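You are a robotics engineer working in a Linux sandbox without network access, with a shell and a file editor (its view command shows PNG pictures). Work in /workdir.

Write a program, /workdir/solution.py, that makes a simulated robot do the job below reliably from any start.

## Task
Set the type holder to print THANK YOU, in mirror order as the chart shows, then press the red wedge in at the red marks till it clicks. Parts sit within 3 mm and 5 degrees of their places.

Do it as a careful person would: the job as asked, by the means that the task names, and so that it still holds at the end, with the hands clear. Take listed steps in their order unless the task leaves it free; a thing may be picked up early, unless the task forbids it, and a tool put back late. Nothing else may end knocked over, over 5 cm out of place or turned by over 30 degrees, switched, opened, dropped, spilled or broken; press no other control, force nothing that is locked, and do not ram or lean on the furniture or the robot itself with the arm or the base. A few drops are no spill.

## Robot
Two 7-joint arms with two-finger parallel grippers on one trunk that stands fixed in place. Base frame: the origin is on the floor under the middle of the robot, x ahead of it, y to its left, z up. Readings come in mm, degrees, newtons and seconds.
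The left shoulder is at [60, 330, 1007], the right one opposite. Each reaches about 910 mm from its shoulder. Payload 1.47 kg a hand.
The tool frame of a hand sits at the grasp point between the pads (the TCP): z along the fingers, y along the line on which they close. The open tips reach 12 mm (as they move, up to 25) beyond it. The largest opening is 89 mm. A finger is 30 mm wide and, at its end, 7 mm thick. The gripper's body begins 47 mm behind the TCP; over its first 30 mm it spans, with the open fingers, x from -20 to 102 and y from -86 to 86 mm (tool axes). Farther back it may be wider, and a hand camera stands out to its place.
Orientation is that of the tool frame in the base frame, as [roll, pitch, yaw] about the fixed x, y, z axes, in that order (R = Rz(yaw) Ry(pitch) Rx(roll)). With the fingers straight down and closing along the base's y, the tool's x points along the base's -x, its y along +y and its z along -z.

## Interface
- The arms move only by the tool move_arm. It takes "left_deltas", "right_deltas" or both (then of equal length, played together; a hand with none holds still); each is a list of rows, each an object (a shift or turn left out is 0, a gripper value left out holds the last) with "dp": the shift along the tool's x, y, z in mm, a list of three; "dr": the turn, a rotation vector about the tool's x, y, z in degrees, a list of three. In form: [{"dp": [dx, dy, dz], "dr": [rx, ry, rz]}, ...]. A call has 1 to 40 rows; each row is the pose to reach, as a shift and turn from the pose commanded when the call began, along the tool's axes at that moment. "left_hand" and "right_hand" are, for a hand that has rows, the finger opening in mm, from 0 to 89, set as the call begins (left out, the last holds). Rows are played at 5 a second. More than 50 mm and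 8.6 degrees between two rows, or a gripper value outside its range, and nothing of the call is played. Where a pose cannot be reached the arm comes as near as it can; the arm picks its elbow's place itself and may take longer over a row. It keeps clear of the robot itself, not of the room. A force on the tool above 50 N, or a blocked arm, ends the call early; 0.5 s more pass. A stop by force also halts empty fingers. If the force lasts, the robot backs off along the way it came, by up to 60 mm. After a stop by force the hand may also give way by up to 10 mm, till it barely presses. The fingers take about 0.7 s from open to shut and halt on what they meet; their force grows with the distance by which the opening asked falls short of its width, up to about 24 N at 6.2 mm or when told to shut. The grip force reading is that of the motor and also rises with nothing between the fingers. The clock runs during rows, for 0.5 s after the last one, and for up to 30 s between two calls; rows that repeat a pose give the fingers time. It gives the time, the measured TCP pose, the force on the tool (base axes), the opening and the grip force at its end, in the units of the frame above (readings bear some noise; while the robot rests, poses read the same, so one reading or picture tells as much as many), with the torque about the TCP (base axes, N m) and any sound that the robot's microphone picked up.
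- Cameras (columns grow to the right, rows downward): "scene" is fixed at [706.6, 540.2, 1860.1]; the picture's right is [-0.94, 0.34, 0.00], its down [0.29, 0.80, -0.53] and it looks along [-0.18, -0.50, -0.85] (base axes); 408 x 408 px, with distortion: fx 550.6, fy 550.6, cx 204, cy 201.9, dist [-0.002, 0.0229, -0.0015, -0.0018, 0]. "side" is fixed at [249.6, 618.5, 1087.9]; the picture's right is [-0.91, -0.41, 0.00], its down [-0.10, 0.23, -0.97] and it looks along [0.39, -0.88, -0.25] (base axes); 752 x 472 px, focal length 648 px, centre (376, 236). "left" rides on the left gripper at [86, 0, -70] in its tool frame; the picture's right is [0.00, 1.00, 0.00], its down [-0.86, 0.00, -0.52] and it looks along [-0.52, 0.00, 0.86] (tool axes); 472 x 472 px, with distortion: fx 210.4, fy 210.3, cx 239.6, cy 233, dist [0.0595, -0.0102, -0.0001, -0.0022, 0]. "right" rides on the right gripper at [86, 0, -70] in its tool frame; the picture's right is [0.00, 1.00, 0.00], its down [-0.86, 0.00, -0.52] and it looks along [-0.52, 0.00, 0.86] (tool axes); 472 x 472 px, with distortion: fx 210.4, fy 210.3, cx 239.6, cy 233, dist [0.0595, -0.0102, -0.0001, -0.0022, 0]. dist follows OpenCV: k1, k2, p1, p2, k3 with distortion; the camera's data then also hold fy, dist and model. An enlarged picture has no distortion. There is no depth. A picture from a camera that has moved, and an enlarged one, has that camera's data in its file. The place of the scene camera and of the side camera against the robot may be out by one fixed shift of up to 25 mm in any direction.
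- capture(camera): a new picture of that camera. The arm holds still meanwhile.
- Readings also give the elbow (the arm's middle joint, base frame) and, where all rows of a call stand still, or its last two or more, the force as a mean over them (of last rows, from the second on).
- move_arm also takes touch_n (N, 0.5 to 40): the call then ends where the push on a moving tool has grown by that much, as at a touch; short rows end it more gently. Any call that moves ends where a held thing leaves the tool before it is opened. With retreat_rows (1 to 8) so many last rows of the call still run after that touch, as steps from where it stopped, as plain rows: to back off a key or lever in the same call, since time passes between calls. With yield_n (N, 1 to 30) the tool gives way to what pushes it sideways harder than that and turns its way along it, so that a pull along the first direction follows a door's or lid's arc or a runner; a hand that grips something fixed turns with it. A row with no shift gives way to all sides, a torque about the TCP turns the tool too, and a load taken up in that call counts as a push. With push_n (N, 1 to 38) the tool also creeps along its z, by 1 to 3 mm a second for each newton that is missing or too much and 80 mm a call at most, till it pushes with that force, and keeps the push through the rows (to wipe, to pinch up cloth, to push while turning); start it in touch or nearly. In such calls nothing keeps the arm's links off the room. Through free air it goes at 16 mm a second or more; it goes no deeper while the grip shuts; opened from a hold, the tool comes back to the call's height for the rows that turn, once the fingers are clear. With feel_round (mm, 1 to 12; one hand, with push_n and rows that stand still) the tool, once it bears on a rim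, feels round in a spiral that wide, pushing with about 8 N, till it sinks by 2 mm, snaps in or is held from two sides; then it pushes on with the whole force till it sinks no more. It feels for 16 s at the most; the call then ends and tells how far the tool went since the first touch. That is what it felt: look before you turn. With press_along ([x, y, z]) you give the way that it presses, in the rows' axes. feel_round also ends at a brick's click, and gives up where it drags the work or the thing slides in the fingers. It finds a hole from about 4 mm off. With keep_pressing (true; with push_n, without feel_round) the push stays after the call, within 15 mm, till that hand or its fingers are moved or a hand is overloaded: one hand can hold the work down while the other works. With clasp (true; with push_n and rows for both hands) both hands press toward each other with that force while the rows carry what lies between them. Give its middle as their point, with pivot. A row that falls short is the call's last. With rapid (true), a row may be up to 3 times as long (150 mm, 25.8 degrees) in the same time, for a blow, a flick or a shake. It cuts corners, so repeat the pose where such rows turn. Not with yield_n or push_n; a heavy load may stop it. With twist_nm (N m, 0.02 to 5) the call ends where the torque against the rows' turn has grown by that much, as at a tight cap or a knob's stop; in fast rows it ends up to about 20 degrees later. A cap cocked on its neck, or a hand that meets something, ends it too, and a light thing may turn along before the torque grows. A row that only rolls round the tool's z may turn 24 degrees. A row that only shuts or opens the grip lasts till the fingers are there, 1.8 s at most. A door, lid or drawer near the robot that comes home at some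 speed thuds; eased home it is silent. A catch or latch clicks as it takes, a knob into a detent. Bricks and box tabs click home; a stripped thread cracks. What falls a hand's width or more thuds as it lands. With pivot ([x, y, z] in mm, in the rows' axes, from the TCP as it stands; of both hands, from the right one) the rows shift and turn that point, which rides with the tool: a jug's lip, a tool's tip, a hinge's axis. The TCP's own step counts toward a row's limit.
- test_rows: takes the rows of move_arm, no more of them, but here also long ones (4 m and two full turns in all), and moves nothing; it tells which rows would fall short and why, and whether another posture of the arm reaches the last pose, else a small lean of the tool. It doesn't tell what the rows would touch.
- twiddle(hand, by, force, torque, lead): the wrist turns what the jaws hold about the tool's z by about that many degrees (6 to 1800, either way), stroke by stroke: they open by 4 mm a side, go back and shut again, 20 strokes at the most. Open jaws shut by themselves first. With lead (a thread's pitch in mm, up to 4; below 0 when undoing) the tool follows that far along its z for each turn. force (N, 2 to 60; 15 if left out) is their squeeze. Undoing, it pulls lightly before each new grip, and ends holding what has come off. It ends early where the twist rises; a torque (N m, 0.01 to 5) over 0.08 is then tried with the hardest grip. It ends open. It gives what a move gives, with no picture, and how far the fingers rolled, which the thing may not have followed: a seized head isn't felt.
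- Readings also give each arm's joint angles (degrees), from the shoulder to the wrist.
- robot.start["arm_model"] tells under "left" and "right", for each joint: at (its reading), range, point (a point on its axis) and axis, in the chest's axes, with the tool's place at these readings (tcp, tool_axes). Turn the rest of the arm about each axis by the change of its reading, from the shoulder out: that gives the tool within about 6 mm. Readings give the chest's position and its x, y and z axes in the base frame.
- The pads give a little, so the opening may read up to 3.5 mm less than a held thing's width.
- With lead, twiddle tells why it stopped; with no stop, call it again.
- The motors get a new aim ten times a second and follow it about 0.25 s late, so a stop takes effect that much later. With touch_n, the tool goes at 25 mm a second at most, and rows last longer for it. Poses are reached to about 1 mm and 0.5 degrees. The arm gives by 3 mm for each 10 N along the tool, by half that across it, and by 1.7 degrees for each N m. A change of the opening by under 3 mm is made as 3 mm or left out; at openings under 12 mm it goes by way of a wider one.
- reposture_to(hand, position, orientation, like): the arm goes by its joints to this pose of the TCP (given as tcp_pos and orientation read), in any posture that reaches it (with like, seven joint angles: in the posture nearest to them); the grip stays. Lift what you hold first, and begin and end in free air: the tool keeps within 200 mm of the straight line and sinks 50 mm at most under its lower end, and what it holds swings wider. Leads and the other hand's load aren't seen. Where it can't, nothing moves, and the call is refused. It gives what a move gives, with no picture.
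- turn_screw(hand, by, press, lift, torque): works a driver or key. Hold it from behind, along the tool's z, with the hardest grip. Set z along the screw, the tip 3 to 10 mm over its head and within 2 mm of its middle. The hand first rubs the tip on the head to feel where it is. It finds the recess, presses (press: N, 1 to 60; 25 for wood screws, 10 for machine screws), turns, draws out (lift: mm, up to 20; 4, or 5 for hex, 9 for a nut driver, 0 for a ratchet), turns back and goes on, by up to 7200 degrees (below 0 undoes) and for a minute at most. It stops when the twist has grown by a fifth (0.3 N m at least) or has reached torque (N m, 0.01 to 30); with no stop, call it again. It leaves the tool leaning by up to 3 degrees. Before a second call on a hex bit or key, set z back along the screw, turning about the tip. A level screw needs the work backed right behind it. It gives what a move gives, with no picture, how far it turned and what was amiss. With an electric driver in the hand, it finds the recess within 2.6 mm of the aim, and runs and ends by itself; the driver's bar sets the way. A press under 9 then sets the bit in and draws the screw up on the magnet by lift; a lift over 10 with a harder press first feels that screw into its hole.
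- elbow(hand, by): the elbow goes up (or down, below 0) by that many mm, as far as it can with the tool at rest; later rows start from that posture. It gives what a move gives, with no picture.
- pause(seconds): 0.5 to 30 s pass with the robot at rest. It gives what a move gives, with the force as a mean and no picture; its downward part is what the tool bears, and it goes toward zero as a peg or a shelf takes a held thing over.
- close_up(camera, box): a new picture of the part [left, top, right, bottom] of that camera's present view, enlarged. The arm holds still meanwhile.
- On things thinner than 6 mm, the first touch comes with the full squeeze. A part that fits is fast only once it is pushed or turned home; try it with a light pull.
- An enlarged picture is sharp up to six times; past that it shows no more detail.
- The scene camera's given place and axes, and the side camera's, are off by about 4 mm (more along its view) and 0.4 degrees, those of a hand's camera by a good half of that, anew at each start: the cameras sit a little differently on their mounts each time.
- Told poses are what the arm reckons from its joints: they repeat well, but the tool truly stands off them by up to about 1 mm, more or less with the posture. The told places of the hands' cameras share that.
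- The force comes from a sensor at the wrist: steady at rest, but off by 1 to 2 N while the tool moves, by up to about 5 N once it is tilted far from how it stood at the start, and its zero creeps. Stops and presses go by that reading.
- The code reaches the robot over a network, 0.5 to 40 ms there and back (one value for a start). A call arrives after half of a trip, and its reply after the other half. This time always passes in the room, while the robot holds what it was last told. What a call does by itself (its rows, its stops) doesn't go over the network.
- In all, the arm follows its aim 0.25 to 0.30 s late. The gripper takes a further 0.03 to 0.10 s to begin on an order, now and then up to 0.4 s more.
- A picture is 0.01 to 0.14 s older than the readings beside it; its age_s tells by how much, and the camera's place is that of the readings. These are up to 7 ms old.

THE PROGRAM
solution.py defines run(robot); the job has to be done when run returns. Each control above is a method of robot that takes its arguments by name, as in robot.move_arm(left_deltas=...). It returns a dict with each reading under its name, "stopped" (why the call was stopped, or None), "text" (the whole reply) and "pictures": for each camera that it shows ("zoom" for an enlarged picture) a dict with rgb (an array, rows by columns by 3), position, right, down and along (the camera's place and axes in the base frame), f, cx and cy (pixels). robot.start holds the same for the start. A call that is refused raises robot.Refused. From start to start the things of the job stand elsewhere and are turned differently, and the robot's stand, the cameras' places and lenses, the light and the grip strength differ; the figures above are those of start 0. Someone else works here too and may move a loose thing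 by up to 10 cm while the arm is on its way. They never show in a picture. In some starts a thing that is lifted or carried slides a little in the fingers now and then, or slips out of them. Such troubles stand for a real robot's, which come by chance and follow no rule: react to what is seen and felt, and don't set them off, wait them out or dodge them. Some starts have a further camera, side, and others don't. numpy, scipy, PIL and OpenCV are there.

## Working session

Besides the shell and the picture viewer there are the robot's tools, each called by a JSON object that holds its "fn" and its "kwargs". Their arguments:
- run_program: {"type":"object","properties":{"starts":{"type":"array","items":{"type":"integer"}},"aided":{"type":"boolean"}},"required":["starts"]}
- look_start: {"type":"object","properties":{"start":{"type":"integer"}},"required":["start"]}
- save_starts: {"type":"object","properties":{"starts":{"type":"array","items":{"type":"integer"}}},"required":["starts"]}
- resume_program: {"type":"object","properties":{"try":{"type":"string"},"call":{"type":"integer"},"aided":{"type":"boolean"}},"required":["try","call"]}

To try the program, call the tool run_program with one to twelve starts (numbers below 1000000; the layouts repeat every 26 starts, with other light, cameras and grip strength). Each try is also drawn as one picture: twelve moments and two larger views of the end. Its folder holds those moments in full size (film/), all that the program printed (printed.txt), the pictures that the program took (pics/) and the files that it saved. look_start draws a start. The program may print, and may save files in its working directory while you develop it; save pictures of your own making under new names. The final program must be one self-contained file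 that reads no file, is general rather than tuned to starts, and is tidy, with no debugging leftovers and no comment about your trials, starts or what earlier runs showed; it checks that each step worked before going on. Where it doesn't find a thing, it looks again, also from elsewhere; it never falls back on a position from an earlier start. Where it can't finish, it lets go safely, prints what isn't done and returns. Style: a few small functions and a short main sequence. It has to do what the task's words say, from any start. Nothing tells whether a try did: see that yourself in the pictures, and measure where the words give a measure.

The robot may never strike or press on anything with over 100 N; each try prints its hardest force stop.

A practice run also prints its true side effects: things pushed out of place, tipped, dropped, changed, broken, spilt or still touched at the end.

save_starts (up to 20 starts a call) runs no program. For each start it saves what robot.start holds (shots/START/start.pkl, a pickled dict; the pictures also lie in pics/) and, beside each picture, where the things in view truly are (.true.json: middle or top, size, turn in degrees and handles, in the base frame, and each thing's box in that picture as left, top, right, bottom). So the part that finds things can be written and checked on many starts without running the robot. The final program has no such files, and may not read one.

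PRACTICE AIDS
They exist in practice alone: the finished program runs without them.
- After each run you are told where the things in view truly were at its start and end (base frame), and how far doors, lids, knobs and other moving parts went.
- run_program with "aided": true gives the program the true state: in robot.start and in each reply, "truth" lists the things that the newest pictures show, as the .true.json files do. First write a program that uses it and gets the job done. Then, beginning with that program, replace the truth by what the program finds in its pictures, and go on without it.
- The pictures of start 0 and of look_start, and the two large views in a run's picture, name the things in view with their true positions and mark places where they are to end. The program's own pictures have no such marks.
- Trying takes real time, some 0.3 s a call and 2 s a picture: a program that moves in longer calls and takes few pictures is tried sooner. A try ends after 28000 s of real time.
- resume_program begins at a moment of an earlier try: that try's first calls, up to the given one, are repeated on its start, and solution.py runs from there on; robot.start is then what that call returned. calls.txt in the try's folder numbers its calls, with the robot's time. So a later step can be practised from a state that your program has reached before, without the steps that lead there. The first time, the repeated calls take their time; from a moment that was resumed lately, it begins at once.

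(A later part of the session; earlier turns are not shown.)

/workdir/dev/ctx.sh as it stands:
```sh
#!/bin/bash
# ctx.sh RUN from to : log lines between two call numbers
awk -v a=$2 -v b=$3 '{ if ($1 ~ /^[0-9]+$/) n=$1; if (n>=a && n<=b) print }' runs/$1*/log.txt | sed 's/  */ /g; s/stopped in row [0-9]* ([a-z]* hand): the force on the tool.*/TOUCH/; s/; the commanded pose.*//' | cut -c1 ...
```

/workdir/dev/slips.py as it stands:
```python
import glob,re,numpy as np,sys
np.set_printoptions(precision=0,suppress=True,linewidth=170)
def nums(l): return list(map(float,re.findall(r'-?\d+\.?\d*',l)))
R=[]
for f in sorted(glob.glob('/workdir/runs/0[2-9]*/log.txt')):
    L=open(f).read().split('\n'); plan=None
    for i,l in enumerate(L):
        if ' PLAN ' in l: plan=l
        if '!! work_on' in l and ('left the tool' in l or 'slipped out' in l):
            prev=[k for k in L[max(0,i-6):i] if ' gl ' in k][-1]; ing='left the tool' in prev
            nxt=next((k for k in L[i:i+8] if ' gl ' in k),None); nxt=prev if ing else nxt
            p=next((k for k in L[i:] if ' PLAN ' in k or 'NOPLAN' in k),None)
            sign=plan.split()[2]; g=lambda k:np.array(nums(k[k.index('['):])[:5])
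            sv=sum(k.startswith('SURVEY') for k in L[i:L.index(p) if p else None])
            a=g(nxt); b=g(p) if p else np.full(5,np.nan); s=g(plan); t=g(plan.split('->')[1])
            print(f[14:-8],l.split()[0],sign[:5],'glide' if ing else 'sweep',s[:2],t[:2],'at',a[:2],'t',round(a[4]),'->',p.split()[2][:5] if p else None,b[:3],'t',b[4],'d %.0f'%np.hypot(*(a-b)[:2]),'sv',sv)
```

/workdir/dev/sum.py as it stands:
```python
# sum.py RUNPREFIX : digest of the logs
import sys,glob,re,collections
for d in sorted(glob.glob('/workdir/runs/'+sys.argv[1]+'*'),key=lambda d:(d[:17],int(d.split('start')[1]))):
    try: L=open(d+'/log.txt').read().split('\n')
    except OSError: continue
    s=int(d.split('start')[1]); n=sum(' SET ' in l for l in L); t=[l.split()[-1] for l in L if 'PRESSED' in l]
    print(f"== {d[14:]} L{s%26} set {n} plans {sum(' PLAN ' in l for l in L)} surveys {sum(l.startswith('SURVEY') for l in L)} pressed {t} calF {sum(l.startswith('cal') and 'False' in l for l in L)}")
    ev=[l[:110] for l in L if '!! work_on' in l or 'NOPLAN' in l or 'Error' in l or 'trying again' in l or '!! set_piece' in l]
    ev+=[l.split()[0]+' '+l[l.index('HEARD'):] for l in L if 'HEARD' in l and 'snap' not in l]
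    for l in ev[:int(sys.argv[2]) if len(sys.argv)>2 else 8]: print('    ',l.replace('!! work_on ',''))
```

{"fn": "run_program", "kwargs": {"starts": [313,316,322,324,325,326,327,328,329,330,331,332]}}

```text
start 313: the program ran to its end; ended at 900 s after 622 calls; force stops 0; side effects: none; picture: runs/039_start313/film.png
truly, at the start (base frame, mm): flower block middle [723.0, -408.0, 762.0], turned -177.0 degrees; letter u block middle [568.0, -42.0, 753.0], turned 12.0 degrees; letter o block middle [798.0, -428.0, 762.0], turned 168.0 degrees; letter y block middle [571.0, 55.0, 753.0], turned -87.0 degrees; heart block middle [730.0, -265.0, 762.0], turned -43.0 degrees; letter k block middle [728.0, -60.0, 762.0], turned 106.0 degrees; letter n block middle [630.0, -109.0, 762.0], turned 92.0 degrees; letter a block middle [629.0, -73.0, 762.0], turned 26.0 degrees; letter h block middle [593.0, -492.0, 753.0], turned -105.0 degrees; letter t block middle [583.0, -160.0, 753.0], turned 7.0 degrees; flower block middle [753.0, -361.0, 762.0], turned -141.0 degrees; red wedge middle [546.0, -300.0, 746.0], turned 146.0 degrees; cream washer middle [592.0, 210.0, 758.0], turned -90.0 degrees; type holder middle [681.0, -155.0, 761.0], turned -90.0 degrees; cream washer middle [592.0, 270.0, 758.0], turned -90.0 degrees; letter e block middle [696.0, 97.0, 762.0], turned -90.0 degrees
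truly, at the end (base frame, mm): flower block middle [681.0, -227.0, 776.0], turned 90.0 degrees; letter u block middle [681.0, -84.0, 776.0], turned -90.0 degrees; letter o block middle [681.0, -100.0, 776.0], turned -90.0 degrees; letter y block middle [681.0, -116.0, 776.0], turned -90.0 degrees; heart block middle [681.0, -132.0, 776.0], turned -90.0 degrees; letter k block middle [681.0, -148.0, 776.0], turned -90.0 degrees; letter n block middle [681.0, -164.0, 776.0], turned -90.0 degrees; letter a block middle [681.0, -179.0, 776.0], turned -90.0 degrees; letter h block middle [681.0, -195.0, 776.0], turned -90.0 degrees; letter t block middle [681.0, -211.0, 776.0], turned -90.0 degrees; flower block middle [682.0, -68.0, 776.0], turned 90.0 degrees; red wedge middle [681.0, -243.0, 775.0], turned 90.0 degrees; spacer strip middle [578.0, 399.0, 758.0], turned -90.0 degrees; cream washer middle [592.0, 270.0, 758.0], turned -90.0 degrees; spacer strip middle [622.0, 399.0, 758.0], turned -90.0 degrees; spacer strip middle [578.0, 551.0, 758.0], turned -90.0 degrees
The line is set and the wedge has clicked.

start 316: the program ran to its end; ended at 945 s after 636 calls; force stops 0; side effects: none; picture: runs/039_start316/film.png
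truly, at the start (base frame, mm): flower block middle [523.0, -302.0, 753.0], turned 12.0 degrees; letter u block middle [519.0, -206.0, 753.0], turned 15.0 degrees; letter o block middle [694.0, -414.0, 753.0], turned 160.0 degrees; letter y block middle [638.0, 86.0, 762.0], turned -72.0 degrees; heart block middle [544.0, -437.0, 753.0], turned -167.0 degrees; letter k block middle [710.0, 135.0, 762.0], turned -90.0 degrees; letter n block middle [687.0, -200.0, 762.0], turned -107.0 degrees; letter a block middle [577.0, 84.0, 762.0], turned -178.0 degrees; letter h block middle [559.0, -286.0, 762.0], turned -175.0 degrees; letter t block middle [779.0, 70.0, 762.0], turned 113.0 degrees; flower block middle [634.0, -430.0, 753.0], turned -101.0 degrees; red wedge middle [561.0, -158.0, 755.0], turned -174.0 degrees; cream washer middle [542.0, 260.0, 758.0], turned -90.0 degrees; letter e block middle [646.0, 147.0, 762.0], turned -90.0 degrees; letter s block middle [646.0, 51.0, 762.0], turned -90.0 degrees; type holder middle [631.0, -105.0, 761.0], turned -90.0 degrees
truly, at the end (base frame, mm): flower block middle [631.0, -18.0, 776.0], turned -90.0 degrees; letter u block middle [631.0, -34.0, 776.0], turned -90.0 degrees; letter o block middle [631.0, -50.0, 776.0], turned -90.0 degrees; letter y block middle [631.0, -66.0, 776.0], turned -90.0 degrees; heart block middle [631.0, -82.0, 776.0], turned -90.0 degrees; letter k block middle [631.0, -98.0, 776.0], turned -90.0 degrees; letter n block middle [631.0, -114.0, 776.0], turned -90.0 degrees; letter a block middle [631.0, -130.0, 776.0], turned -90.0 degrees; letter h block middle [631.0, -146.0, 776.0], turned -90.0 degrees; letter t block middle [631.0, -162.0, 776.0], turned -90.0 degrees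; flower block middle [631.0, -178.0, 776.0], turned 91.0 degrees; red wedge middle [631.0, -193.0, 775.0], turned 91.0 degrees; spacer strip middle [528.0, 449.0, 758.0], turned -90.0 degrees; cream washer middle [542.0, 320.0, 758.0], turned -90.0 degrees; cream washer middle [542.0, 260.0, 758.0], turned -90.0 degrees; spacer strip middle [572.0, 449.0, 758.0], turned -90.0 degrees
The line is set and the wedge has clicked.

start 322: the program ran to its end; ended at 1093 s after 753 calls; force stops 0; side effects: none; picture: runs/039_start322/film.png
truly, at the start (base frame, mm): flower block middle [581.0, -247.0, 748.0], turned -3.0 degrees; letter u block middle [657.0, 72.0, 762.0], turned 134.0 degrees; letter o block middle [571.0, -196.0, 753.0], turned -81.0 degrees; letter y block middle [577.0, -20.0, 751.0], turned 115.0 degrees; heart block middle [775.0, -398.0, 762.0], turned -127.0 degrees; letter k block middle [627.0, -119.0, 762.0], turned -173.0 degrees; letter n block middle [588.0, -391.0, 748.0], turned 159.0 degrees; letter a block middle [580.0, -73.0, 753.0], turned -148.0 degrees; letter h block middle [607.0, -469.0, 753.0], turned 10.0 degrees; letter t block middle [736.0, 111.0, 762.0], turned 105.0 degrees; flower block middle [771.0, -354.0, 762.0], turned 117.0 degrees; red wedge middle [770.0, -311.0, 755.0], turned -77.0 degrees; cream washer middle [592.0, 210.0, 758.0], turned -90.0 degrees; cream washer middle [592.0, 270.0, 758.0], turned -90.0 degrees; letter e block middle [696.0, 97.0, 762.0], turned -90.0 degrees; letter s block middle [696.0, 1.0, 762.0], turned -90.0 degrees
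truly, at the end (base frame, mm): flower block middle [681.0, -227.0, 776.0], turned 90.0 degrees; letter u block middle [681.0, -84.0, 776.0], turned -90.0 degrees; letter o block middle [681.0, -100.0, 776.0], turned -90.0 degrees; letter y block middle [681.0, -116.0, 776.0], turned -90.0 degrees; heart block middle [681.0, -132.0, 776.0], turned -90.0 degrees; letter k block middle [681.0, -148.0, 776.0], turned -90.0 degrees; letter n block middle [681.0, -164.0, 776.0], turned -90.0 degrees; letter a block middle [681.0, -179.0, 776.0], turned -90.0 degrees; letter h block middle [681.0, -195.0, 776.0], turned -90.0 degrees; letter t block middle [681.0, -211.0, 776.0], turned -90.0 degrees; flower block middle [681.0, -68.0, 776.0], turned 90.0 degrees; red wedge middle [681.0, -243.0, 775.0], turned 90.0 degrees; spacer strip middle [578.0, 399.0, 758.0], turned -90.0 degrees; cream washer middle [592.0, 270.0, 758.0], turned -90.0 degrees; spacer strip middle [622.0, 399.0, 758.0], turned -90.0 degrees; spacer strip middle [578.0, 551.0, 758.0], turned -90.0 degrees
The line is set and the wedge has clicked.

start 324: the program ran to its end; ended at 1050 s after 717 calls; force stops 0; side effects: none; picture: runs/039_start324/film.png
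truly, at the start (base frame, mm): flower block middle [621.0, -461.0, 748.0], turned 42.0 degrees; letter u block middle [681.0, -94.0, 762.0], turned 107.0 degrees; letter o block middle [517.0, -232.0, 753.0], turned -5.0 degrees; letter y block middle [700.0, 81.0, 762.0], turned -93.0 degrees; heart block middle [530.0, -374.0, 753.0], turned 92.0 degrees; letter k block middle [682.0, -210.0, 762.0], turned 135.0 degrees; letter n block middle [688.0, -272.0, 762.0], turned 167.0 degrees; letter a block middle [528.0, -101.0, 753.0], turned -76.0 degrees; letter h block middle [726.0, -487.0, 753.0], turned 9.0 degrees; letter t block middle [565.0, -197.0, 762.0], turned 167.0 degrees; flower block middle [533.0, -325.0, 748.0], turned -142.0 degrees; red wedge middle [557.0, -282.0, 755.0], turned 168.0 degrees; cream washer middle [542.0, 210.0, 758.0], turned -90.0 degrees; letter e block middle [646.0, 97.0, 762.0], turned -90.0 degrees; cream washer middle [542.0, 270.0, 758.0], turned -90.0 degrees; letter s block middle [646.0, 1.0, 762.0], turned -90.0 degrees
truly, at the end (base frame, mm): flower block middle [631.0, -228.0, 776.0], turned 90.0 degrees; letter u block middle [631.0, -84.0, 776.0], turned -90.0 degrees; letter o block middle [631.0, -100.0, 776.0], turned -90.0 degrees; letter y block middle [631.0, -116.0, 776.0], turned -90.0 degrees; heart block middle [631.0, -132.0, 776.0], turned -90.0 degrees; letter k block middle [631.0, -148.0, 776.0], turned -90.0 degrees; letter n block middle [631.0, -164.0, 776.0], turned -90.0 degrees; letter a block middle [631.0, -180.0, 776.0], turned -90.0 degrees; letter h block middle [631.0, -196.0, 776.0], turned -90.0 degrees; letter t block middle [631.0, -211.0, 776.0], turned -90.0 degrees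; flower block middle [631.0, -68.0, 776.0], turned -90.0 degrees; red wedge middle [631.0, -243.0, 775.0], turned 90.0 degrees; spacer strip middle [528.0, 399.0, 758.0], turned -90.0 degrees; spacer strip middle [572.0, 399.0, 758.0], turned -90.0 degrees; cream washer middle [542.0, 270.0, 758.0], turned -90.0 degrees; spacer strip middle [528.0, 551.0, 758.0], turned -90.0 degrees
The line is set and the wedge has clicked.

start 325: the program ran to its end; ended at 1003 s after 683 calls; force stops 0; side effects: none; picture: runs/039_start325/film.png
truly, at the start (base frame, mm): flower block middle [656.0, -434.0, 753.0], turned -18.0 degrees; letter u block middle [808.0, 198.0, 753.0], turned -125.0 degrees; letter o block middle [529.0, -381.0, 753.0], turned 105.0 degrees; letter y block middle [527.0, -194.0, 753.0], turned -103.0 degrees; heart block middle [694.0, -312.0, 762.0], turned 171.0 degrees; letter k block middle [761.0, 82.0, 762.0], turned -107.0 degrees; letter n block middle [520.0, -330.0, 753.0], turned 65.0 degrees; letter a block middle [536.0, 38.0, 753.0], turned -136.0 degrees; letter h block middle [516.0, -259.0, 753.0], turned 20.0 degrees; letter t block middle [520.0, 129.0, 753.0], turned -110.0 degrees; flower block middle [699.0, -439.0, 753.0], turned -115.0 degrees; red wedge middle [610.0, -309.0, 755.0], turned -55.0 degrees; letter s block middle [646.0, 51.0, 762.0], turned -90.0 degrees; cream washer middle [542.0, 260.0, 758.0], turned -90.0 degrees; letter e block middle [646.0, 147.0, 762.0], turned -90.0 degrees; type holder middle [631.0, -105.0, 761.0], turned -90.0 degrees
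truly, at the end (base frame, mm): flower block middle [631.0, -18.0, 776.0], turned -90.0 degrees; letter u block middle [631.0, -34.0, 776.0], turned -90.0 degrees; letter o block middle [631.0, -50.0, 776.0], turned -90.0 degrees; letter y block middle [631.0, -66.0, 776.0], turned -90.0 degrees; heart block middle [631.0, -82.0, 776.0], turned -90.0 degrees; letter k block middle [631.0, -98.0, 776.0], turned -90.0 degrees; letter n block middle [631.0, -114.0, 776.0], turned -90.0 degrees; letter a block middle [631.0, -130.0, 776.0], turned -90.0 degrees; letter h block middle [631.0, -145.0, 776.0], turned -90.0 degrees; letter t block middle [631.0, -161.0, 776.0], turned -90.0 degrees; flower block middle [631.0, -177.0, 776.0], turned 90.0 degrees; red wedge middle [631.0, -193.0, 775.0], turned 90.0 degrees; spacer strip middle [528.0, 449.0, 758.0], turned -90.0 degrees; cream washer middle [542.0, 320.0, 758.0], turned -90.0 degrees; cream washer middle [542.0, 260.0, 758.0], turned -90.0 degrees; spacer strip middle [572.0, 449.0, 758.0], turned -90.0 degrees
The line is set and the wedge has clicked.

start 326: the program ran to its end; ended at 849 s after 589 calls; force stops 0; side effects: none; picture: runs/039_start326/film.png
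truly, at the start (base frame, mm): flower block middle [288.0, -510.0, 753.0], turned 125.0 degrees; letter u block middle [579.0, -361.0, 762.0], turned 18.0 degrees; letter o block middle [393.0, -761.0, 762.0], turned 30.0 degrees; letter y block middle [528.0, -303.0, 753.0], turned -26.0 degrees; heart block middle [266.0, -652.0, 762.0], turned 60.0 degrees; letter k block middle [371.0, -495.0, 762.0], turned -154.0 degrees; letter n block middle [388.0, -437.0, 748.0], turned 125.0 degrees; letter a block middle [648.0, -459.0, 762.0], turned -149.0 degrees; letter h block middle [348.0, -785.0, 762.0], turned 0.0 degrees; letter t block middle [426.0, -400.0, 753.0], turned 61.0 degrees; flower block middle [216.0, -653.0, 762.0], turned -20.0 degrees; red wedge middle [328.0, -479.0, 746.0], turned 161.0 degrees; cream washer middle [638.0, -199.0, 758.0], turned -135.0 degrees; cream washer middle [680.0, -157.0, 758.0], turned -135.0 degrees; spacer strip middle [762.0, -56.0, 758.0], turned -135.0 degrees; yellow page middle [718.0, -238.0, 760.0], turned -135.0 degrees
truly, at the end (base frame, mm): flower block middle [505.0, -459.0, 776.0], turned 45.0 degrees; letter u block middle [493.0, -470.0, 776.0], turned -135.0 degrees; letter o block middle [482.0, -481.0, 776.0], turned -135.0 degrees; letter y block middle [470.0, -493.0, 776.0], turned -135.0 degrees; heart block middle [459.0, -504.0, 776.0], turned -135.0 degrees; letter k block middle [448.0, -515.0, 776.0], turned -135.0 degrees; letter n block middle [437.0, -526.0, 776.0], turned -135.0 degrees; letter a block middle [425.0, -538.0, 776.0], turned -135.0 degrees; letter h block middle [414.0, -549.0, 776.0], turned -135.0 degrees; letter t block middle [403.0, -560.0, 776.0], turned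 -135.0 degrees; flower block middle [391.0, -571.0, 776.0], turned -135.0 degrees; red wedge middle [381.0, -582.0, 775.0], turned 45.0 degrees; letter s block middle [564.0, -420.0, 762.0], turned -135.0 degrees; type holder middle [443.0, -520.0, 761.0], turned -135.0 degrees; letter e block middle [632.0, -353.0, 762.0], turned -135.0 degrees; cream washer middle [638.0, -199.0, 758.0], turned -135.0 degrees
The line is set and the wedge has clicked.

start 327: the program ran to its end; ended at 984 s after 672 calls; force stops 0; side effects: none; picture: runs/039_start327/film.png
truly, at the start (base frame, mm): flower block middle [607.0, -463.0, 762.0], turned 158.0 degrees; letter u block middle [533.0, -359.0, 748.0], turned -137.0 degrees; letter o block middle [517.0, -244.0, 753.0], turned 80.0 degrees; letter y block middle [515.0, 18.0, 753.0], turned -97.0 degrees; heart block middle [663.0, -471.0, 762.0], turned -127.0 degrees; letter k block middle [678.0, -224.0, 762.0], turned 77.0 degrees; letter n block middle [509.0, -296.0, 753.0], turned -2.0 degrees; letter a block middle [772.0, -50.0, 762.0], turned -143.0 degrees; letter h block middle [680.0, -290.0, 762.0], turned -49.0 degrees; letter t block middle [575.0, 98.0, 754.0], turned 7.0 degrees; flower block middle [520.0, -486.0, 753.0], turned -144.0 degrees; red wedge middle [716.0, -449.0, 755.0], turned -109.0 degrees; cream washer middle [542.0, 160.0, 758.0], turned -90.0 degrees; letter e block middle [646.0, 47.0, 762.0], turned -90.0 degrees; letter s block middle [646.0, -49.0, 762.0], turned -90.0 degrees; cream washer middle [542.0, 220.0, 758.0], turned -90.0 degrees
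truly, at the end (base frame, mm): flower block middle [631.0, -118.0, 776.0], turned 90.0 degrees; letter u block middle [631.0, -134.0, 776.0], turned -90.0 degrees; letter o block middle [631.0, -150.0, 776.0], turned -90.0 degrees; letter y block middle [631.0, -166.0, 776.0], turned -90.0 degrees; heart block middle [631.0, -182.0, 776.0], turned -90.0 degrees; letter k block middle [631.0, -198.0, 776.0], turned -90.0 degrees; letter n block middle [631.0, -214.0, 776.0], turned -90.0 degrees; letter a block middle [632.0, -230.0, 776.0], turned -90.0 degrees; letter h block middle [632.0, -246.0, 776.0], turned -90.0 degrees; letter t block middle [631.0, -262.0, 776.0], turned -90.0 degrees; flower block middle [632.0, -278.0, 776.0], turned 90.0 degrees; red wedge middle [631.0, -293.0, 775.0], turned 90.0 degrees; spacer strip middle [528.0, 349.0, 758.0], turned -90.0 degrees; spacer strip middle [572.0, 349.0, 758.0], turned -90.0 degrees; spacer strip middle [572.0, 501.0, 758.0], turned -90.0 degrees; cream washer middle [542.0, 220.0, 758.0], turned -90.0 degrees
The line is set and the wedge has clicked.

start 328: the program ran to its end; ended at 1114 s after 777 calls; force stops 0; side effects: none; picture: runs/039_start328/film.png
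truly, at the start (base frame, mm): flower block middle [574.0, -3.0, 748.0], turned 51.0 degrees; letter u block middle [731.0, -213.0, 762.0], turned -62.0 degrees; letter o block middle [624.0, -219.0, 762.0], turned 47.0 degrees; letter y block middle [573.0, 91.0, 753.0], turned -30.0 degrees; heart block middle [678.0, -378.0, 762.0], turned 77.0 degrees; letter k block middle [632.0, 201.0, 755.0], turned -22.0 degrees; letter n block middle [715.0, -281.0, 762.0], turned -70.0 degrees; letter a block middle [552.0, -64.0, 753.0], turned 75.0 degrees; letter h block middle [671.0, -427.0, 753.0], turned -69.0 degrees; letter t block middle [719.0, 107.0, 762.0], turned 83.0 degrees; flower block middle [610.0, -431.0, 753.0], turned 123.0 degrees; red wedge middle [557.0, -183.0, 746.0], turned -44.0 degrees; cream washer middle [592.0, 260.0, 758.0], turned -90.0 degrees; cream washer middle [592.0, 320.0, 758.0], turned -90.0 degrees; letter e block middle [696.0, 147.0, 762.0], turned -90.0 degrees; yellow page middle [676.0, 289.0, 760.0], turned -90.0 degrees
truly, at the end (base frame, mm): flower block middle [681.0, -177.0, 776.0], turned 90.0 degrees; letter u block middle [681.0, -34.0, 776.0], turned -90.0 degrees; letter o block middle [681.0, -50.0, 776.0], turned -90.0 degrees; letter y block middle [681.0, -66.0, 776.0], turned -90.0 degrees; heart block middle [681.0, -82.0, 776.0], turned -90.0 degrees; letter k block middle [681.0, -98.0, 776.0], turned -90.0 degrees; letter n block middle [681.0, -114.0, 776.0], turned -90.0 degrees; letter a block middle [681.0, -129.0, 776.0], turned -90.0 degrees; letter h block middle [681.0, -145.0, 776.0], turned -90.0 degrees; letter t block middle [682.0, -161.0, 776.0], turned -90.0 degrees; flower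 block middle [681.0, -18.0, 776.0], turned 90.0 degrees; red wedge middle [681.0, -193.0, 775.0], turned 90.0 degrees; spacer strip middle [578.0, 449.0, 758.0], turned -90.0 degrees; cream washer middle [592.0, 320.0, 758.0], turned -90.0 degrees; cream washer middle [592.0, 260.0, 758.0], turned -90.0 degrees; spacer strip middle [622.0, 449.0, 758.0], turned -90.0 degrees
The line is set and the wedge has clicked.

start 329: the program ran to its end; ended at 1054 s after 742 calls; force stops 0; side effects: none; picture: runs/039_start329/film.png
truly, at the start (base frame, mm): flower block middle [714.0, -435.0, 753.0], turned 114.0 degrees; letter u block middle [800.0, 58.0, 762.0], turned 10.0 degrees; letter o block middle [737.0, -359.0, 762.0], turned 40.0 degrees; letter y block middle [633.0, -122.0, 762.0], turned -89.0 degrees; heart block middle [619.0, 18.0, 762.0], turned -92.0 degrees; letter k block middle [568.0, 33.0, 753.0], turned 136.0 degrees; letter n block middle [575.0, -244.0, 753.0], turned -109.0 degrees; letter a block middle [873.0, 50.0, 748.0], turned 153.0 degrees; letter h block middle [636.0, -270.0, 762.0], turned 16.0 degrees; letter t block middle [567.0, 128.0, 753.0], turned 29.0 degrees; flower block middle [581.0, -79.0, 753.0], turned -180.0 degrees; red wedge middle [608.0, -164.0, 755.0], turned -174.0 degrees; cream washer middle [592.0, 260.0, 758.0], turned -90.0 degrees; letter e block middle [696.0, 147.0, 762.0], turned -90.0 degrees; letter s block middle [696.0, 51.0, 762.0], turned -90.0 degrees; cream washer middle [592.0, 320.0, 758.0], turned -90.0 degrees
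truly, at the end (base frame, mm): flower block middle [681.0, -177.0, 776.0], turned -90.0 degrees; letter u block middle [681.0, -34.0, 776.0], turned -90.0 degrees; letter o block middle [681.0, -50.0, 776.0], turned -90.0 degrees; letter y block middle [681.0, -66.0, 776.0], turned -90.0 degrees; heart block middle [681.0, -82.0, 776.0], turned -90.0 degrees; letter k block middle [681.0, -98.0, 776.0], turned -90.0 degrees; letter n block middle [681.0, -113.0, 776.0], turned -90.0 degrees; letter a block middle [681.0, -129.0, 776.0], turned -90.0 degrees; letter h block middle [681.0, -145.0, 776.0], turned -90.0 degrees; letter t block middle [681.0, -161.0, 776.0], turned -90.0 degrees; flower block middle [681.0, -18.0, 776.0], turned -90.0 degrees; red wedge middle [681.0, -193.0, 775.0], turned 90.0 degrees; spacer strip middle [578.0, 449.0, 758.0], turned -90.0 degrees; cream washer middle [592.0, 320.0, 758.0], turned -90.0 degrees; cream washer middle [592.0, 260.0, 758.0], turned -90.0 degrees; spacer strip middle [622.0, 449.0, 758.0], turned -90.0 degrees
The line is set and the wedge has clicked.

start 330: the program ran to its end; ended at 1201 s after 853 calls; force stops 0; side effects: none; picture: runs/039_start330/film.png
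truly, at the start (base frame, mm): flower block middle [609.0, -101.0, 762.0], turned -119.0 degrees; letter u block middle [678.0, 150.0, 748.0], turned 100.0 degrees; letter o block middle [570.0, -415.0, 753.0], turned 34.0 degrees; letter y block middle [573.0, -25.0, 753.0], turned 43.0 degrees; heart block middle [579.0, -223.0, 753.0], turned 140.0 degrees; letter k block middle [571.0, 82.0, 753.0], turned 80.0 degrees; letter n block middle [577.0, -351.0, 753.0], turned -103.0 degrees; letter a block middle [620.0, -52.0, 762.0], turned 76.0 degrees; letter h block middle [680.0, -377.0, 762.0], turned 14.0 degrees; letter t block middle [777.0, 121.0, 762.0], turned -109.0 degrees; flower block middle [730.0, -387.0, 762.0], turned 138.0 degrees; red wedge middle [713.0, -431.0, 755.0], turned -111.0 degrees; cream washer middle [592.0, 210.0, 758.0], turned -90.0 degrees; cream washer middle [592.0, 270.0, 758.0], turned -90.0 degrees; type holder middle [681.0, -155.0, 761.0], turned -90.0 degrees
truly, at the end (base frame, mm): flower block middle [681.0, -68.0, 776.0], turned -90.0 degrees; letter u block middle [681.0, -84.0, 776.0], turned -90.0 degrees; letter o block middle [681.0, -100.0, 776.0], turned -90.0 degrees; letter y block middle [681.0, -116.0, 776.0], turned -90.0 degrees; heart block middle [681.0, -132.0, 776.0], turned -90.0 degrees; letter k block middle [681.0, -148.0, 776.0], turned -90.0 degrees; letter n block middle [681.0, -164.0, 776.0], turned -90.0 degrees; letter a block middle [681.0, -180.0, 776.0], turned -90.0 degrees; letter h block middle [681.0, -195.0, 776.0], turned -90.0 degrees; letter t block middle [681.0, -211.0, 776.0], turned -90.0 degrees; flower block middle [681.0, -228.0, 776.0], turned 90.0 degrees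; red wedge middle [681.0, -243.0, 775.0], turned 90.0 degrees; spacer strip middle [578.0, 399.0, 758.0], turned -90.0 degrees; cream washer middle [592.0, 270.0, 758.0], turned -90.0 degrees; spacer strip middle [622.0, 399.0, 758.0], turned -90.0 degrees; spacer strip middle [578.0, 551.0, 758.0], turned -90.0 degrees
The line is set and the wedge has clicked.

start 331: the program ran to its end; ended at 1049 s after 731 calls; force stops 0; side effects: none; picture: runs/039_start331/film.png
truly, at the start (base frame, mm): flower block middle [609.0, -304.0, 762.0], turned 70.0 degrees; letter u block middle [577.0, -114.0, 762.0], turned 78.0 degrees; letter o block middle [723.0, -325.0, 762.0], turned -118.0 degrees; letter y block middle [727.0, 107.0, 762.0], turned 61.0 degrees; heart block middle [526.0, -127.0, 753.0], turned 174.0 degrees; letter k block middle [627.0, 113.0, 762.0], turned -147.0 degrees; letter n block middle [518.0, -256.0, 753.0], turned 148.0 degrees; letter a block middle [751.0, 65.0, 762.0], turned 44.0 degrees; letter h block middle [523.0, -438.0, 753.0], turned 129.0 degrees; letter t block middle [526.0, -61.0, 753.0], turned 7.0 degrees; flower block middle [527.0, -392.0, 753.0], turned -91.0 degrees; red wedge middle [520.0, -334.0, 746.0], turned 46.0 degrees; type holder middle [631.0, -105.0, 761.0], turned -90.0 degrees; type board middle [676.0, -105.0, 747.0], turned -90.0 degrees; cream washer middle [542.0, 260.0, 758.0], turned -90.0 degrees; letter s block middle [646.0, 51.0, 762.0], turned -90.0 degrees
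truly, at the end (base frame, mm): flower block middle [631.0, -18.0, 776.0], turned -90.0 degrees; letter u block middle [631.0, -34.0, 776.0], turned -90.0 degrees; letter o block middle [631.0, -50.0, 776.0], turned -90.0 degrees; letter y block middle [631.0, -66.0, 776.0], turned -90.0 degrees; heart block middle [631.0, -82.0, 776.0], turned -90.0 degrees; letter k block middle [631.0, -98.0, 776.0], turned -90.0 degrees; letter n block middle [631.0, -114.0, 776.0], turned -90.0 degrees; letter a block middle [631.0, -130.0, 776.0], turned -90.0 degrees; letter h block middle [631.0, -145.0, 776.0], turned -90.0 degrees; letter t block middle [631.0, -161.0, 776.0], turned -90.0 degrees; flower block middle [631.0, -178.0, 776.0], turned 90.0 degrees; red wedge middle [631.0, -193.0, 775.0], turned 90.0 degrees; spacer strip middle [528.0, 449.0, 758.0], turned -90.0 degrees; cream washer middle [542.0, 320.0, 758.0], turned -90.0 degrees; cream washer middle [542.0, 260.0, 758.0], turned -90.0 degrees; spacer strip middle [572.0, 449.0, 758.0], turned -90.0 degrees
The line is set and the wedge has clicked.

start 332: the program ran to its end; ended at 960 s after 660 calls; force stops 0; side effects: none; picture: runs/039_start332/film.png
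truly, at the start (base frame, mm): flower block middle [615.0, -109.0, 762.0], turned -3.0 degrees; letter u block middle [820.0, -43.0, 762.0], turned -113.0 degrees; letter o block middle [794.0, -454.0, 762.0], turned -173.0 degrees; letter y block middle [579.0, 83.0, 753.0], turned -122.0 degrees; heart block middle [732.0, -257.0, 762.0], turned 139.0 degrees; letter k block middle [564.0, -93.0, 753.0], turned -40.0 degrees; letter n block middle [568.0, -168.0, 753.0], turned 38.0 degrees; letter a block middle [824.0, 67.0, 762.0], turned 150.0 degrees; letter h block middle [725.0, -525.0, 753.0], turned 167.0 degrees; letter t block middle [575.0, -13.0, 753.0], turned 171.0 degrees; flower block middle [573.0, -481.0, 753.0], turned 160.0 degrees; red wedge middle [725.0, -429.0, 755.0], turned -4.0 degrees; cream washer middle [592.0, 160.0, 758.0], turned -90.0 degrees; cream washer middle [592.0, 220.0, 758.0], turned -90.0 degrees; yellow page middle [676.0, 189.0, 760.0], turned -90.0 degrees; spacer strip middle [578.0, 349.0, 758.0], turned -90.0 degrees
truly, at the end (base frame, mm): flower block middle [681.0, -118.0, 776.0], turned -90.0 degrees; letter u block middle [681.0, -134.0, 776.0], turned -90.0 degrees; letter o block middle [681.0, -150.0, 776.0], turned -90.0 degrees; letter y block middle [681.0, -166.0, 776.0], turned -90.0 degrees; heart block middle [681.0, -182.0, 776.0], turned -90.0 degrees; letter k block middle [681.0, -198.0, 776.0], turned -90.0 degrees; letter n block middle [681.0, -214.0, 776.0], turned -90.0 degrees; letter a block middle [681.0, -230.0, 776.0], turned -90.0 degrees; letter h block middle [682.0, -245.0, 776.0], turned -90.0 degrees; letter t block middle [681.0, -261.0, 776.0], turned -90.0 degrees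; flower block middle [682.0, -277.0, 776.0], turned 90.0 degrees; red wedge middle [681.0, -293.0, 775.0], turned 90.0 degrees; spacer strip middle [578.0, 349.0, 758.0], turned -90.0 degrees; spacer strip middle [578.0, 501.0, 758.0], turned -90.0 degrees; spacer strip middle [622.0, 349.0, 758.0], turned -90.0 degrees; cream washer middle [592.0, 220.0, 758.0], turned -90.0 degrees
The line is set and the wedge has clicked.
```

```bash
cd /workdir && python3 dev/sum.py 039 12; python3 dev/slips.py | grep 039
```

```text
== 039_start313 L1 set 12 plans 17 surveys 1 pressed ['861.5'] calF 0
     167 a piece is not well in the fingers
== 039_start316 L4 set 12 plans 17 surveys 1 pressed ['907.8'] calF 0
== 039_start322 L10 set 12 plans 22 surveys 1 pressed ['1054.9'] calF 0
     192 stopped in row 6 (right hand): the held thing left the tool; the commanded pose is now the meas
     453 stopped (right hand): the held thing left the tool; the commanded pose is now the measured one
== 039_start324 L12 set 12 plans 20 surveys 1 pressed ['1009.9'] calF 0
     309 stopped in row 7 (right hand): the force on the tool changed by as much as was asked; the comma
== 039_start325 L13 set 12 plans 18 surveys 1 pressed ['966.3'] calF 1
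     223 a piece is not well in the fingers
== 039_start326 L14 set 12 plans 15 surveys 1 pressed ['802.5'] calF 2
== 039_start327 L15 set 12 plans 18 surveys 1 pressed ['944.5'] calF 0
== 039_start328 L16 set 12 plans 20 surveys 3 pressed ['1077.2'] calF 0
     632 stopped (right hand): the held thing left the tool; the commanded pose is now the measured one
== 039_start329 L17 set 12 plans 19 surveys 2 pressed ['1017.9'] calF 3
     383 a piece is not where it was
     504 stopped (right hand): the held thing left the tool; the commanded pose is now the measured one
     629 the fingers have no room
== 039_start330 L18 set 12 plans 23 surveys 1 pressed ['1163.1'] calF 1
     319 stopped (right hand): the held thing left the tool; the commanded pose is now the measured one
     383 stopped (right hand): the held thing left the tool; the commanded pose is now the measured one
     513 stopped (right hand): the held thing left the tool; the commanded pose is now the measured one
== 039_start331 L19 set 12 plans 20 surveys 1 pressed ['1011.1'] calF 1
     260 stopped (right hand): the held thing left the tool; the commanded pose is now the measured one
     402 the fingers have no room
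== 039_start332 L20 set 12 plans 18 surveys 1 pressed ['922.2'] calF 0
     421 a piece is not where it was
     453 a piece is not where it was
039_start322 192 Y glide [159.  20.] [-38.   0.] at [159.  10.] t 0 -> Y [160.  19. -11.] t 0.0 d 9 sv 0
039_start322 453 H sweep [315. -75.] [250.  20.] at [263.   5.] t 21 -> None [268. -39. -16.] t 90.0 d 44 sv 0
039_start328 632 flowe sweep [239.  32.] [74.  0.] at [207.  24.] t 0 -> flowe [227.  29. -11.] t 0.0 d 21 sv 0
039_start329 504 H sweep [166. -47.] [42.  0.] at [150. -36.] t 0 -> H [158. -45. -11.] t 0.0 d 12 sv 0
039_start330 319 K sweep [-235. -109.] [-6.  0.] at [-246.  -50.] t 0 -> None [-249. -108.  -22.] t 90.0 d 58 sv 0
039_start330 383 K sweep [160.  20.] [-6.  0.] at [10.  1.] t 0 -> None [19. -1.  6.] t 67.1 d 10 sv 0
039_start330 513 A sweep [-101.  -61.] [26.  0.] at [-90. -51.] t 0 -> None [-111.  -53.  -16.] t 90.0 d 20 sv 0
039_start331 260 K sweep [-218.   -4.] [-6. -0.] at [  10. -118.] t 0 -> None [ 58. -50. -16.] t 90.0 d 83 sv 0
```

View /workdir/runs/039_start330/film.png

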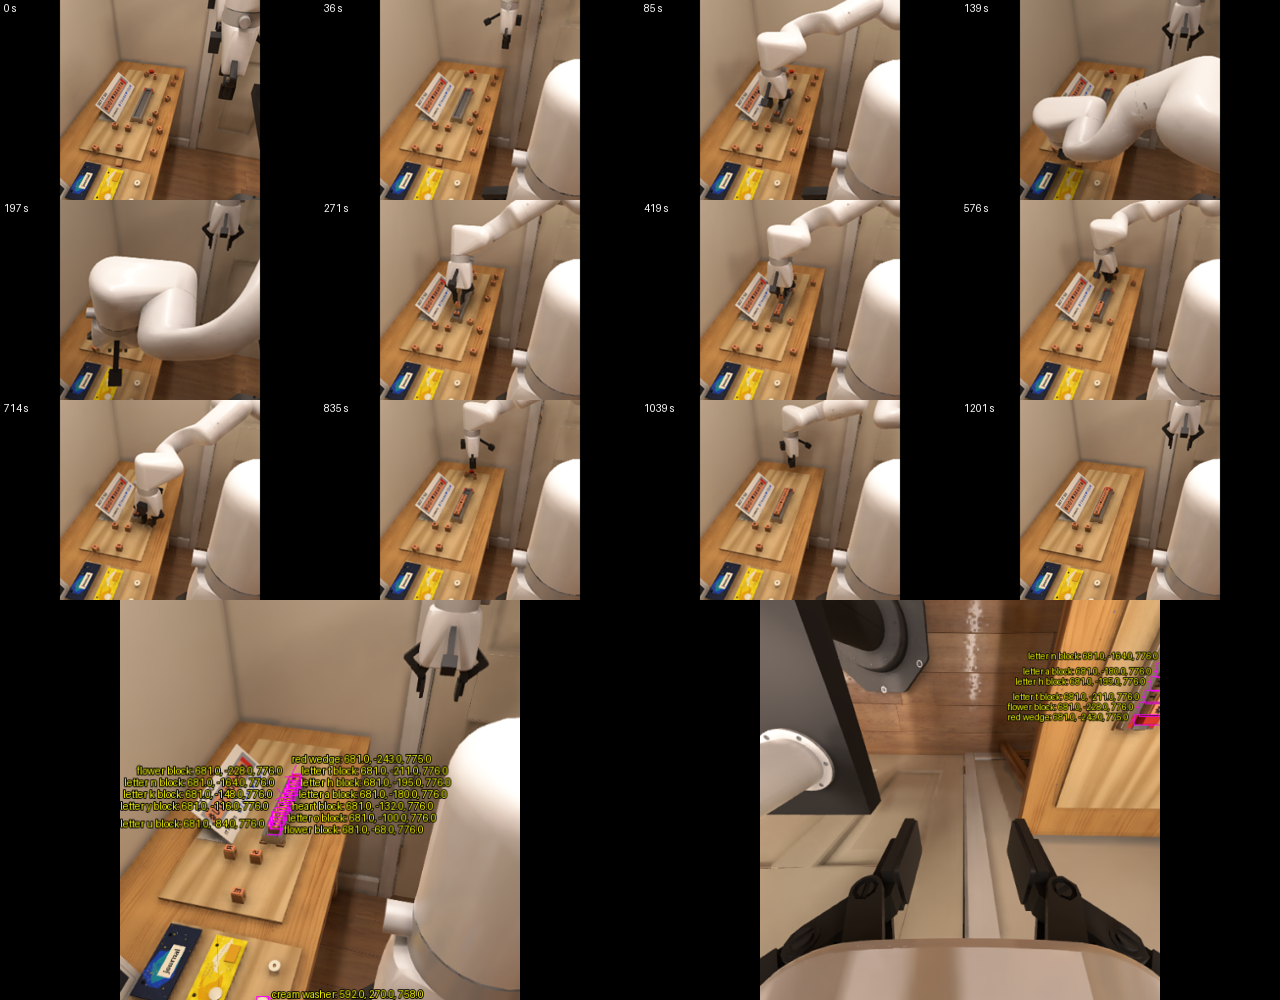

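```bash
cd /workdir && bash dev/ctx.sh 039_start331 238 262; echo ----; bash dev/ctx.sh 039_start324 296 312; echo ---; bash dev/ctx.sh 039_start313 155 168; echo ---; bash dev/ctx.sh 039_start325 212 224
```

```text
238 gl r [-14.8 -0.4 27.4] y179.9 t0.3d e [-0.5 -0.3 -0.2] F [ 0.1 -0.1 -0.6] w 30.8 
239 gl r [-14.5 -0.3 69.9] y179.9 t0.3d e [-0.2 -0.2 -0.1] F [ 0. -0.5 -0.3] w 30.8 
242 tr r [ -24.2 -107. 64.6] y90.3 t25.0d [ 29 12 -1 132 -41 17 66] 
243 gl r [ -23.9 -106.5 64.7] y89.8 t25.0d e [ 0. -0.2 0.2] F [ 0.3 0.4 -0.4] w 60.0 
 read heart True
244 holds 0.72 n 105 d [-1. -0.8 0. ] [ 0. 0. -0.7]
244 SET heart [-22. 0. 3.5] y-0.0 t0.0 want -22.0 time 331.9
245 gl r [ -23.9 -106.2 69.8] y89.8 t25.0d e [ 0. 0.1 -0.2] F [ 0.6 0.2 -0.2] w 60.0 
245 PLAN K [-217.7 -4.5 -10.6] y-57.7 t0.0 -> [-6. -0. 3.5] y-0.0 t0.0 right grasp [17.4 0. 27.7] [-0.3 0. -0.9]
246 gl r [ -23.9 -106.2 69.8] y89.8 t25.0d e [ 0. 0.1 -0.2] F [ 0.4 0. -0.3] w 30.8 
248 tr r [-208.4 -19.5 77.2] y122.2 t19.9d [38 39 0 88 -4 34 9] 
249 gl r [-208.3 -19.5 77.2] y122.1 t19.9d e [ 0.1 -0.2 0.1] F [ 0.8 0.5 -0.4] w 30.8 
250 fit B 0.91 [-217.9 -4.8 -10.6] y122.3 t0.0
252 fit B 0 [-246.4 -134.9 -8. ] y90.1 t0.0
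253 gl r [-208.8 -19.3 49. ] y122.1 t19.9d e [-0.3 0.2 -0.1] F [0.7 0.5 0. ] w 30.8 
254 gl r [-209.1 -19.5 17.4] y122.1 t19.9d e [-0.6 0. 0.3] F [ 0.5 0.2 -0.2] w 30.8 4 
255 gl r [-209.1 -19.5 17.3] y122.1 t19.9d e [-0.6 0. 0.2] F [ 0.7 0.3 -0.3] w 22.0 
256 gl r [-208.7 -19.8 57. ] y122.1 t19.9d e [-0.2 -0.3 -0.1] F [0.6 0.5 0. ] w 22.0 
260 !! travel stopped (right hand): the held thing left the tool
260 !! work_on stopped (right hand): the held thing left the tool
>> K: stopped (right hand): the held thing left the tool
----
298 tr r [ -22. -105.5 65.1] y90.1 t25.0d [ 24 9 -2 137 -41 13 60] 
299 gl r [ -22. -105.6 64.8] y90.1 t25.0d e [-0.1 0.1 0.3] F [-0.3 0.3 0. ] w 60.0 
 read heart True
300 holds 0.84 n 85 d [-1.1 0.1 0. ] [ 0. 0. -0.]
300 SET heart [-22. 0. 3.5] y0.0 t0.0 want -22.0 time 411.1
301 gl r [ -22. -105.6 70. ] y90.1 t25.0d e [-0.1 0.1 0. ] F [-0.3 0.1 0.2] w 60.0 
301 PLAN K [ 54.4 51.3 -10.6] y-135.4 t0.0 -> [180. 20. -10.6] y0.0 t0.0 right grasp [ 0. 0. 21.] [ 0. -0. -1.]
302 gl r [ -22. -105.5 70. ] y90.1 t25.0d e [-0.1 0.2 0. ] F [-0.2 0.2 0.3] w 24.8 
304 tr r [54.3 51. 69.9] y-45.4 t0.1d [ 12 39 -1 82 1 59 146] 
305 gl r [54.4 51.6 70.8] y-45.2 t0.0d e [0.1 0.3 0.4] F [-0.4 -0. 0.1] w 24.8 
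306 fit B 0.9 [ 54.8 51.8 -10.6] y-134.6 t0.0
308 gl r [54.6 51.6 41.9] y-44.5 t0.1d e [-0.2 -0.2 -0.5] F [-0.3 0.1 0.4] w 24.8 
309 gl r [54.9 52.1 23.9] y-44.5 t0.1d e [ 0.1 0.3 13.5] F [-0.3 0.2 0.6] w 24.8 4 TOUCH
309 !! work_on TOUCH
>> K: TOUCH
310 gl r [55.4 51.5 70.2] y-44.5 t0.1d e [ 0.5 -0.6 0.2] F [-0.5 -0. 0.1] w 24.8 
---
155 holds 0.77 n 105 d [-0.3 -0.7 0. ] [ 0. 0. -0.1]
155 SET O [-54. 0. 3.5] y-0.0 t0.0 want -54.0 time 198.8
156 gl r [ -54.4 -105.5 70. ] y89.8 t25.1d e [-0.2 0.2 0. ] F [ 0.2 0.2 -0.3] w 60.0 
156 PLAN Y [-209.6 -111.1 -19.6] y3.6 t0.0 -> [-38. 0. 3.5] y-0.0 t0.0 right grasp [ 9.2 0. 24. ] [ 0. 0. -1.]
157 gl r [ -54.3 -105.5 69.9] y89.9 t25.1d e [-0.1 0.2 -0.1] F [-0. 0.2 -0.2] w 30.8 
160 tr r [-200.1 -110.5 63.6] y-176.6 t0.2d [ 35 40 2 82 -1 58 -57] 
161 gl r [-200.1 -110.7 64.8] y-176.8 t0.1d e [ 0.3 -0.2 0.4] F [0.1 0.1 0. ] w 30.8 
162 fit B 0.91 [-209.2 -110.2 -19.6] y-177.6 t0.0
164 gl r [-200.5 -109.6 36.4] y-177.5 t0.2d e [-0.5 0.3 0. ] F [ 0.4 0.2 -0.2] w 30.8 
165 gl r [-200.7 -109.6 4.2] y-177.5 t0.2d e [-0.7 0.3 -0.2] F [-0.1 -0.1 0.1] w 30.8 4 
166 gl r [-200.7 -109.6 4.2] y-177.5 t0.2d e [-0.7 0.3 -0.2] F [0.1 0. 0.1] w 0.0 
167 gl r [-200.7 -109.6 4.2] y-177.5 t0.2d e [-0.7 0.3 -0.2] F [ 0. -0.1 0.1] w 10.0 
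167 !! work_on a piece is not well in the fingers
>> Y: a piece is not well in the fingers
168 gl r [-200.2 -109.8 70.2] y-177.5 t0.2d e [-0.2 0.1 0.2] F [-0.2 -0.1 0. ] w 10.0 
---
212 gl r [ -70.3 -108.2 70. ] y90.0 t25.0d e [-0. -0.3 0. ] F [ 0.2 -0.4 0.7] w 30.8 
216 tr r [ 266.3 -105.1 65.1] y-164.0 t0.1d [ 31 13 -37 127 12 43 -119] 
217 gl r [ 266.2 -105. 65. ] y-164.1 t0.1d e [ 0.2 -0. 0.6] F [ 0.1 -0.5 0.8] w 30.8 
218 fit B 0.87 [ 276.5 -103.1 -19.6] y-165.1 t0.0
220 gl r [ 267.5 -105.5 36.8] y-165.3 t0.2d e [-0.1 -0. 0.4] F [ 0. -0.4 0.8] w 30.8 
221 gl r [ 267.7 -105.4 4.4] y-165.3 t0.2d e [0.1 0.1 0. ] F [ 0. -0.5 0.8] w 30.8 4 
222 gl r [ 267.7 -105.4 4.4] y-165.3 t0.2d e [0.1 0.1 0. ] F [ 0. -0.4 0.9] w 0.0 
223 gl r [ 267.7 -105.4 4.4] y-165.3 t0.2d e [0.1 0.1 0. ] F [ 0. -0.5 0.9] w 10.1 
223 !! work_on a piece is not well in the fingers
>> O: a piece is not well in the fingers
224 gl r [ 268. -105.2 70.1] y-165.3 t0.2d e [0.4 0.3 0.1] F [ 0.1 -0.6 0.7] w 10.1 
```

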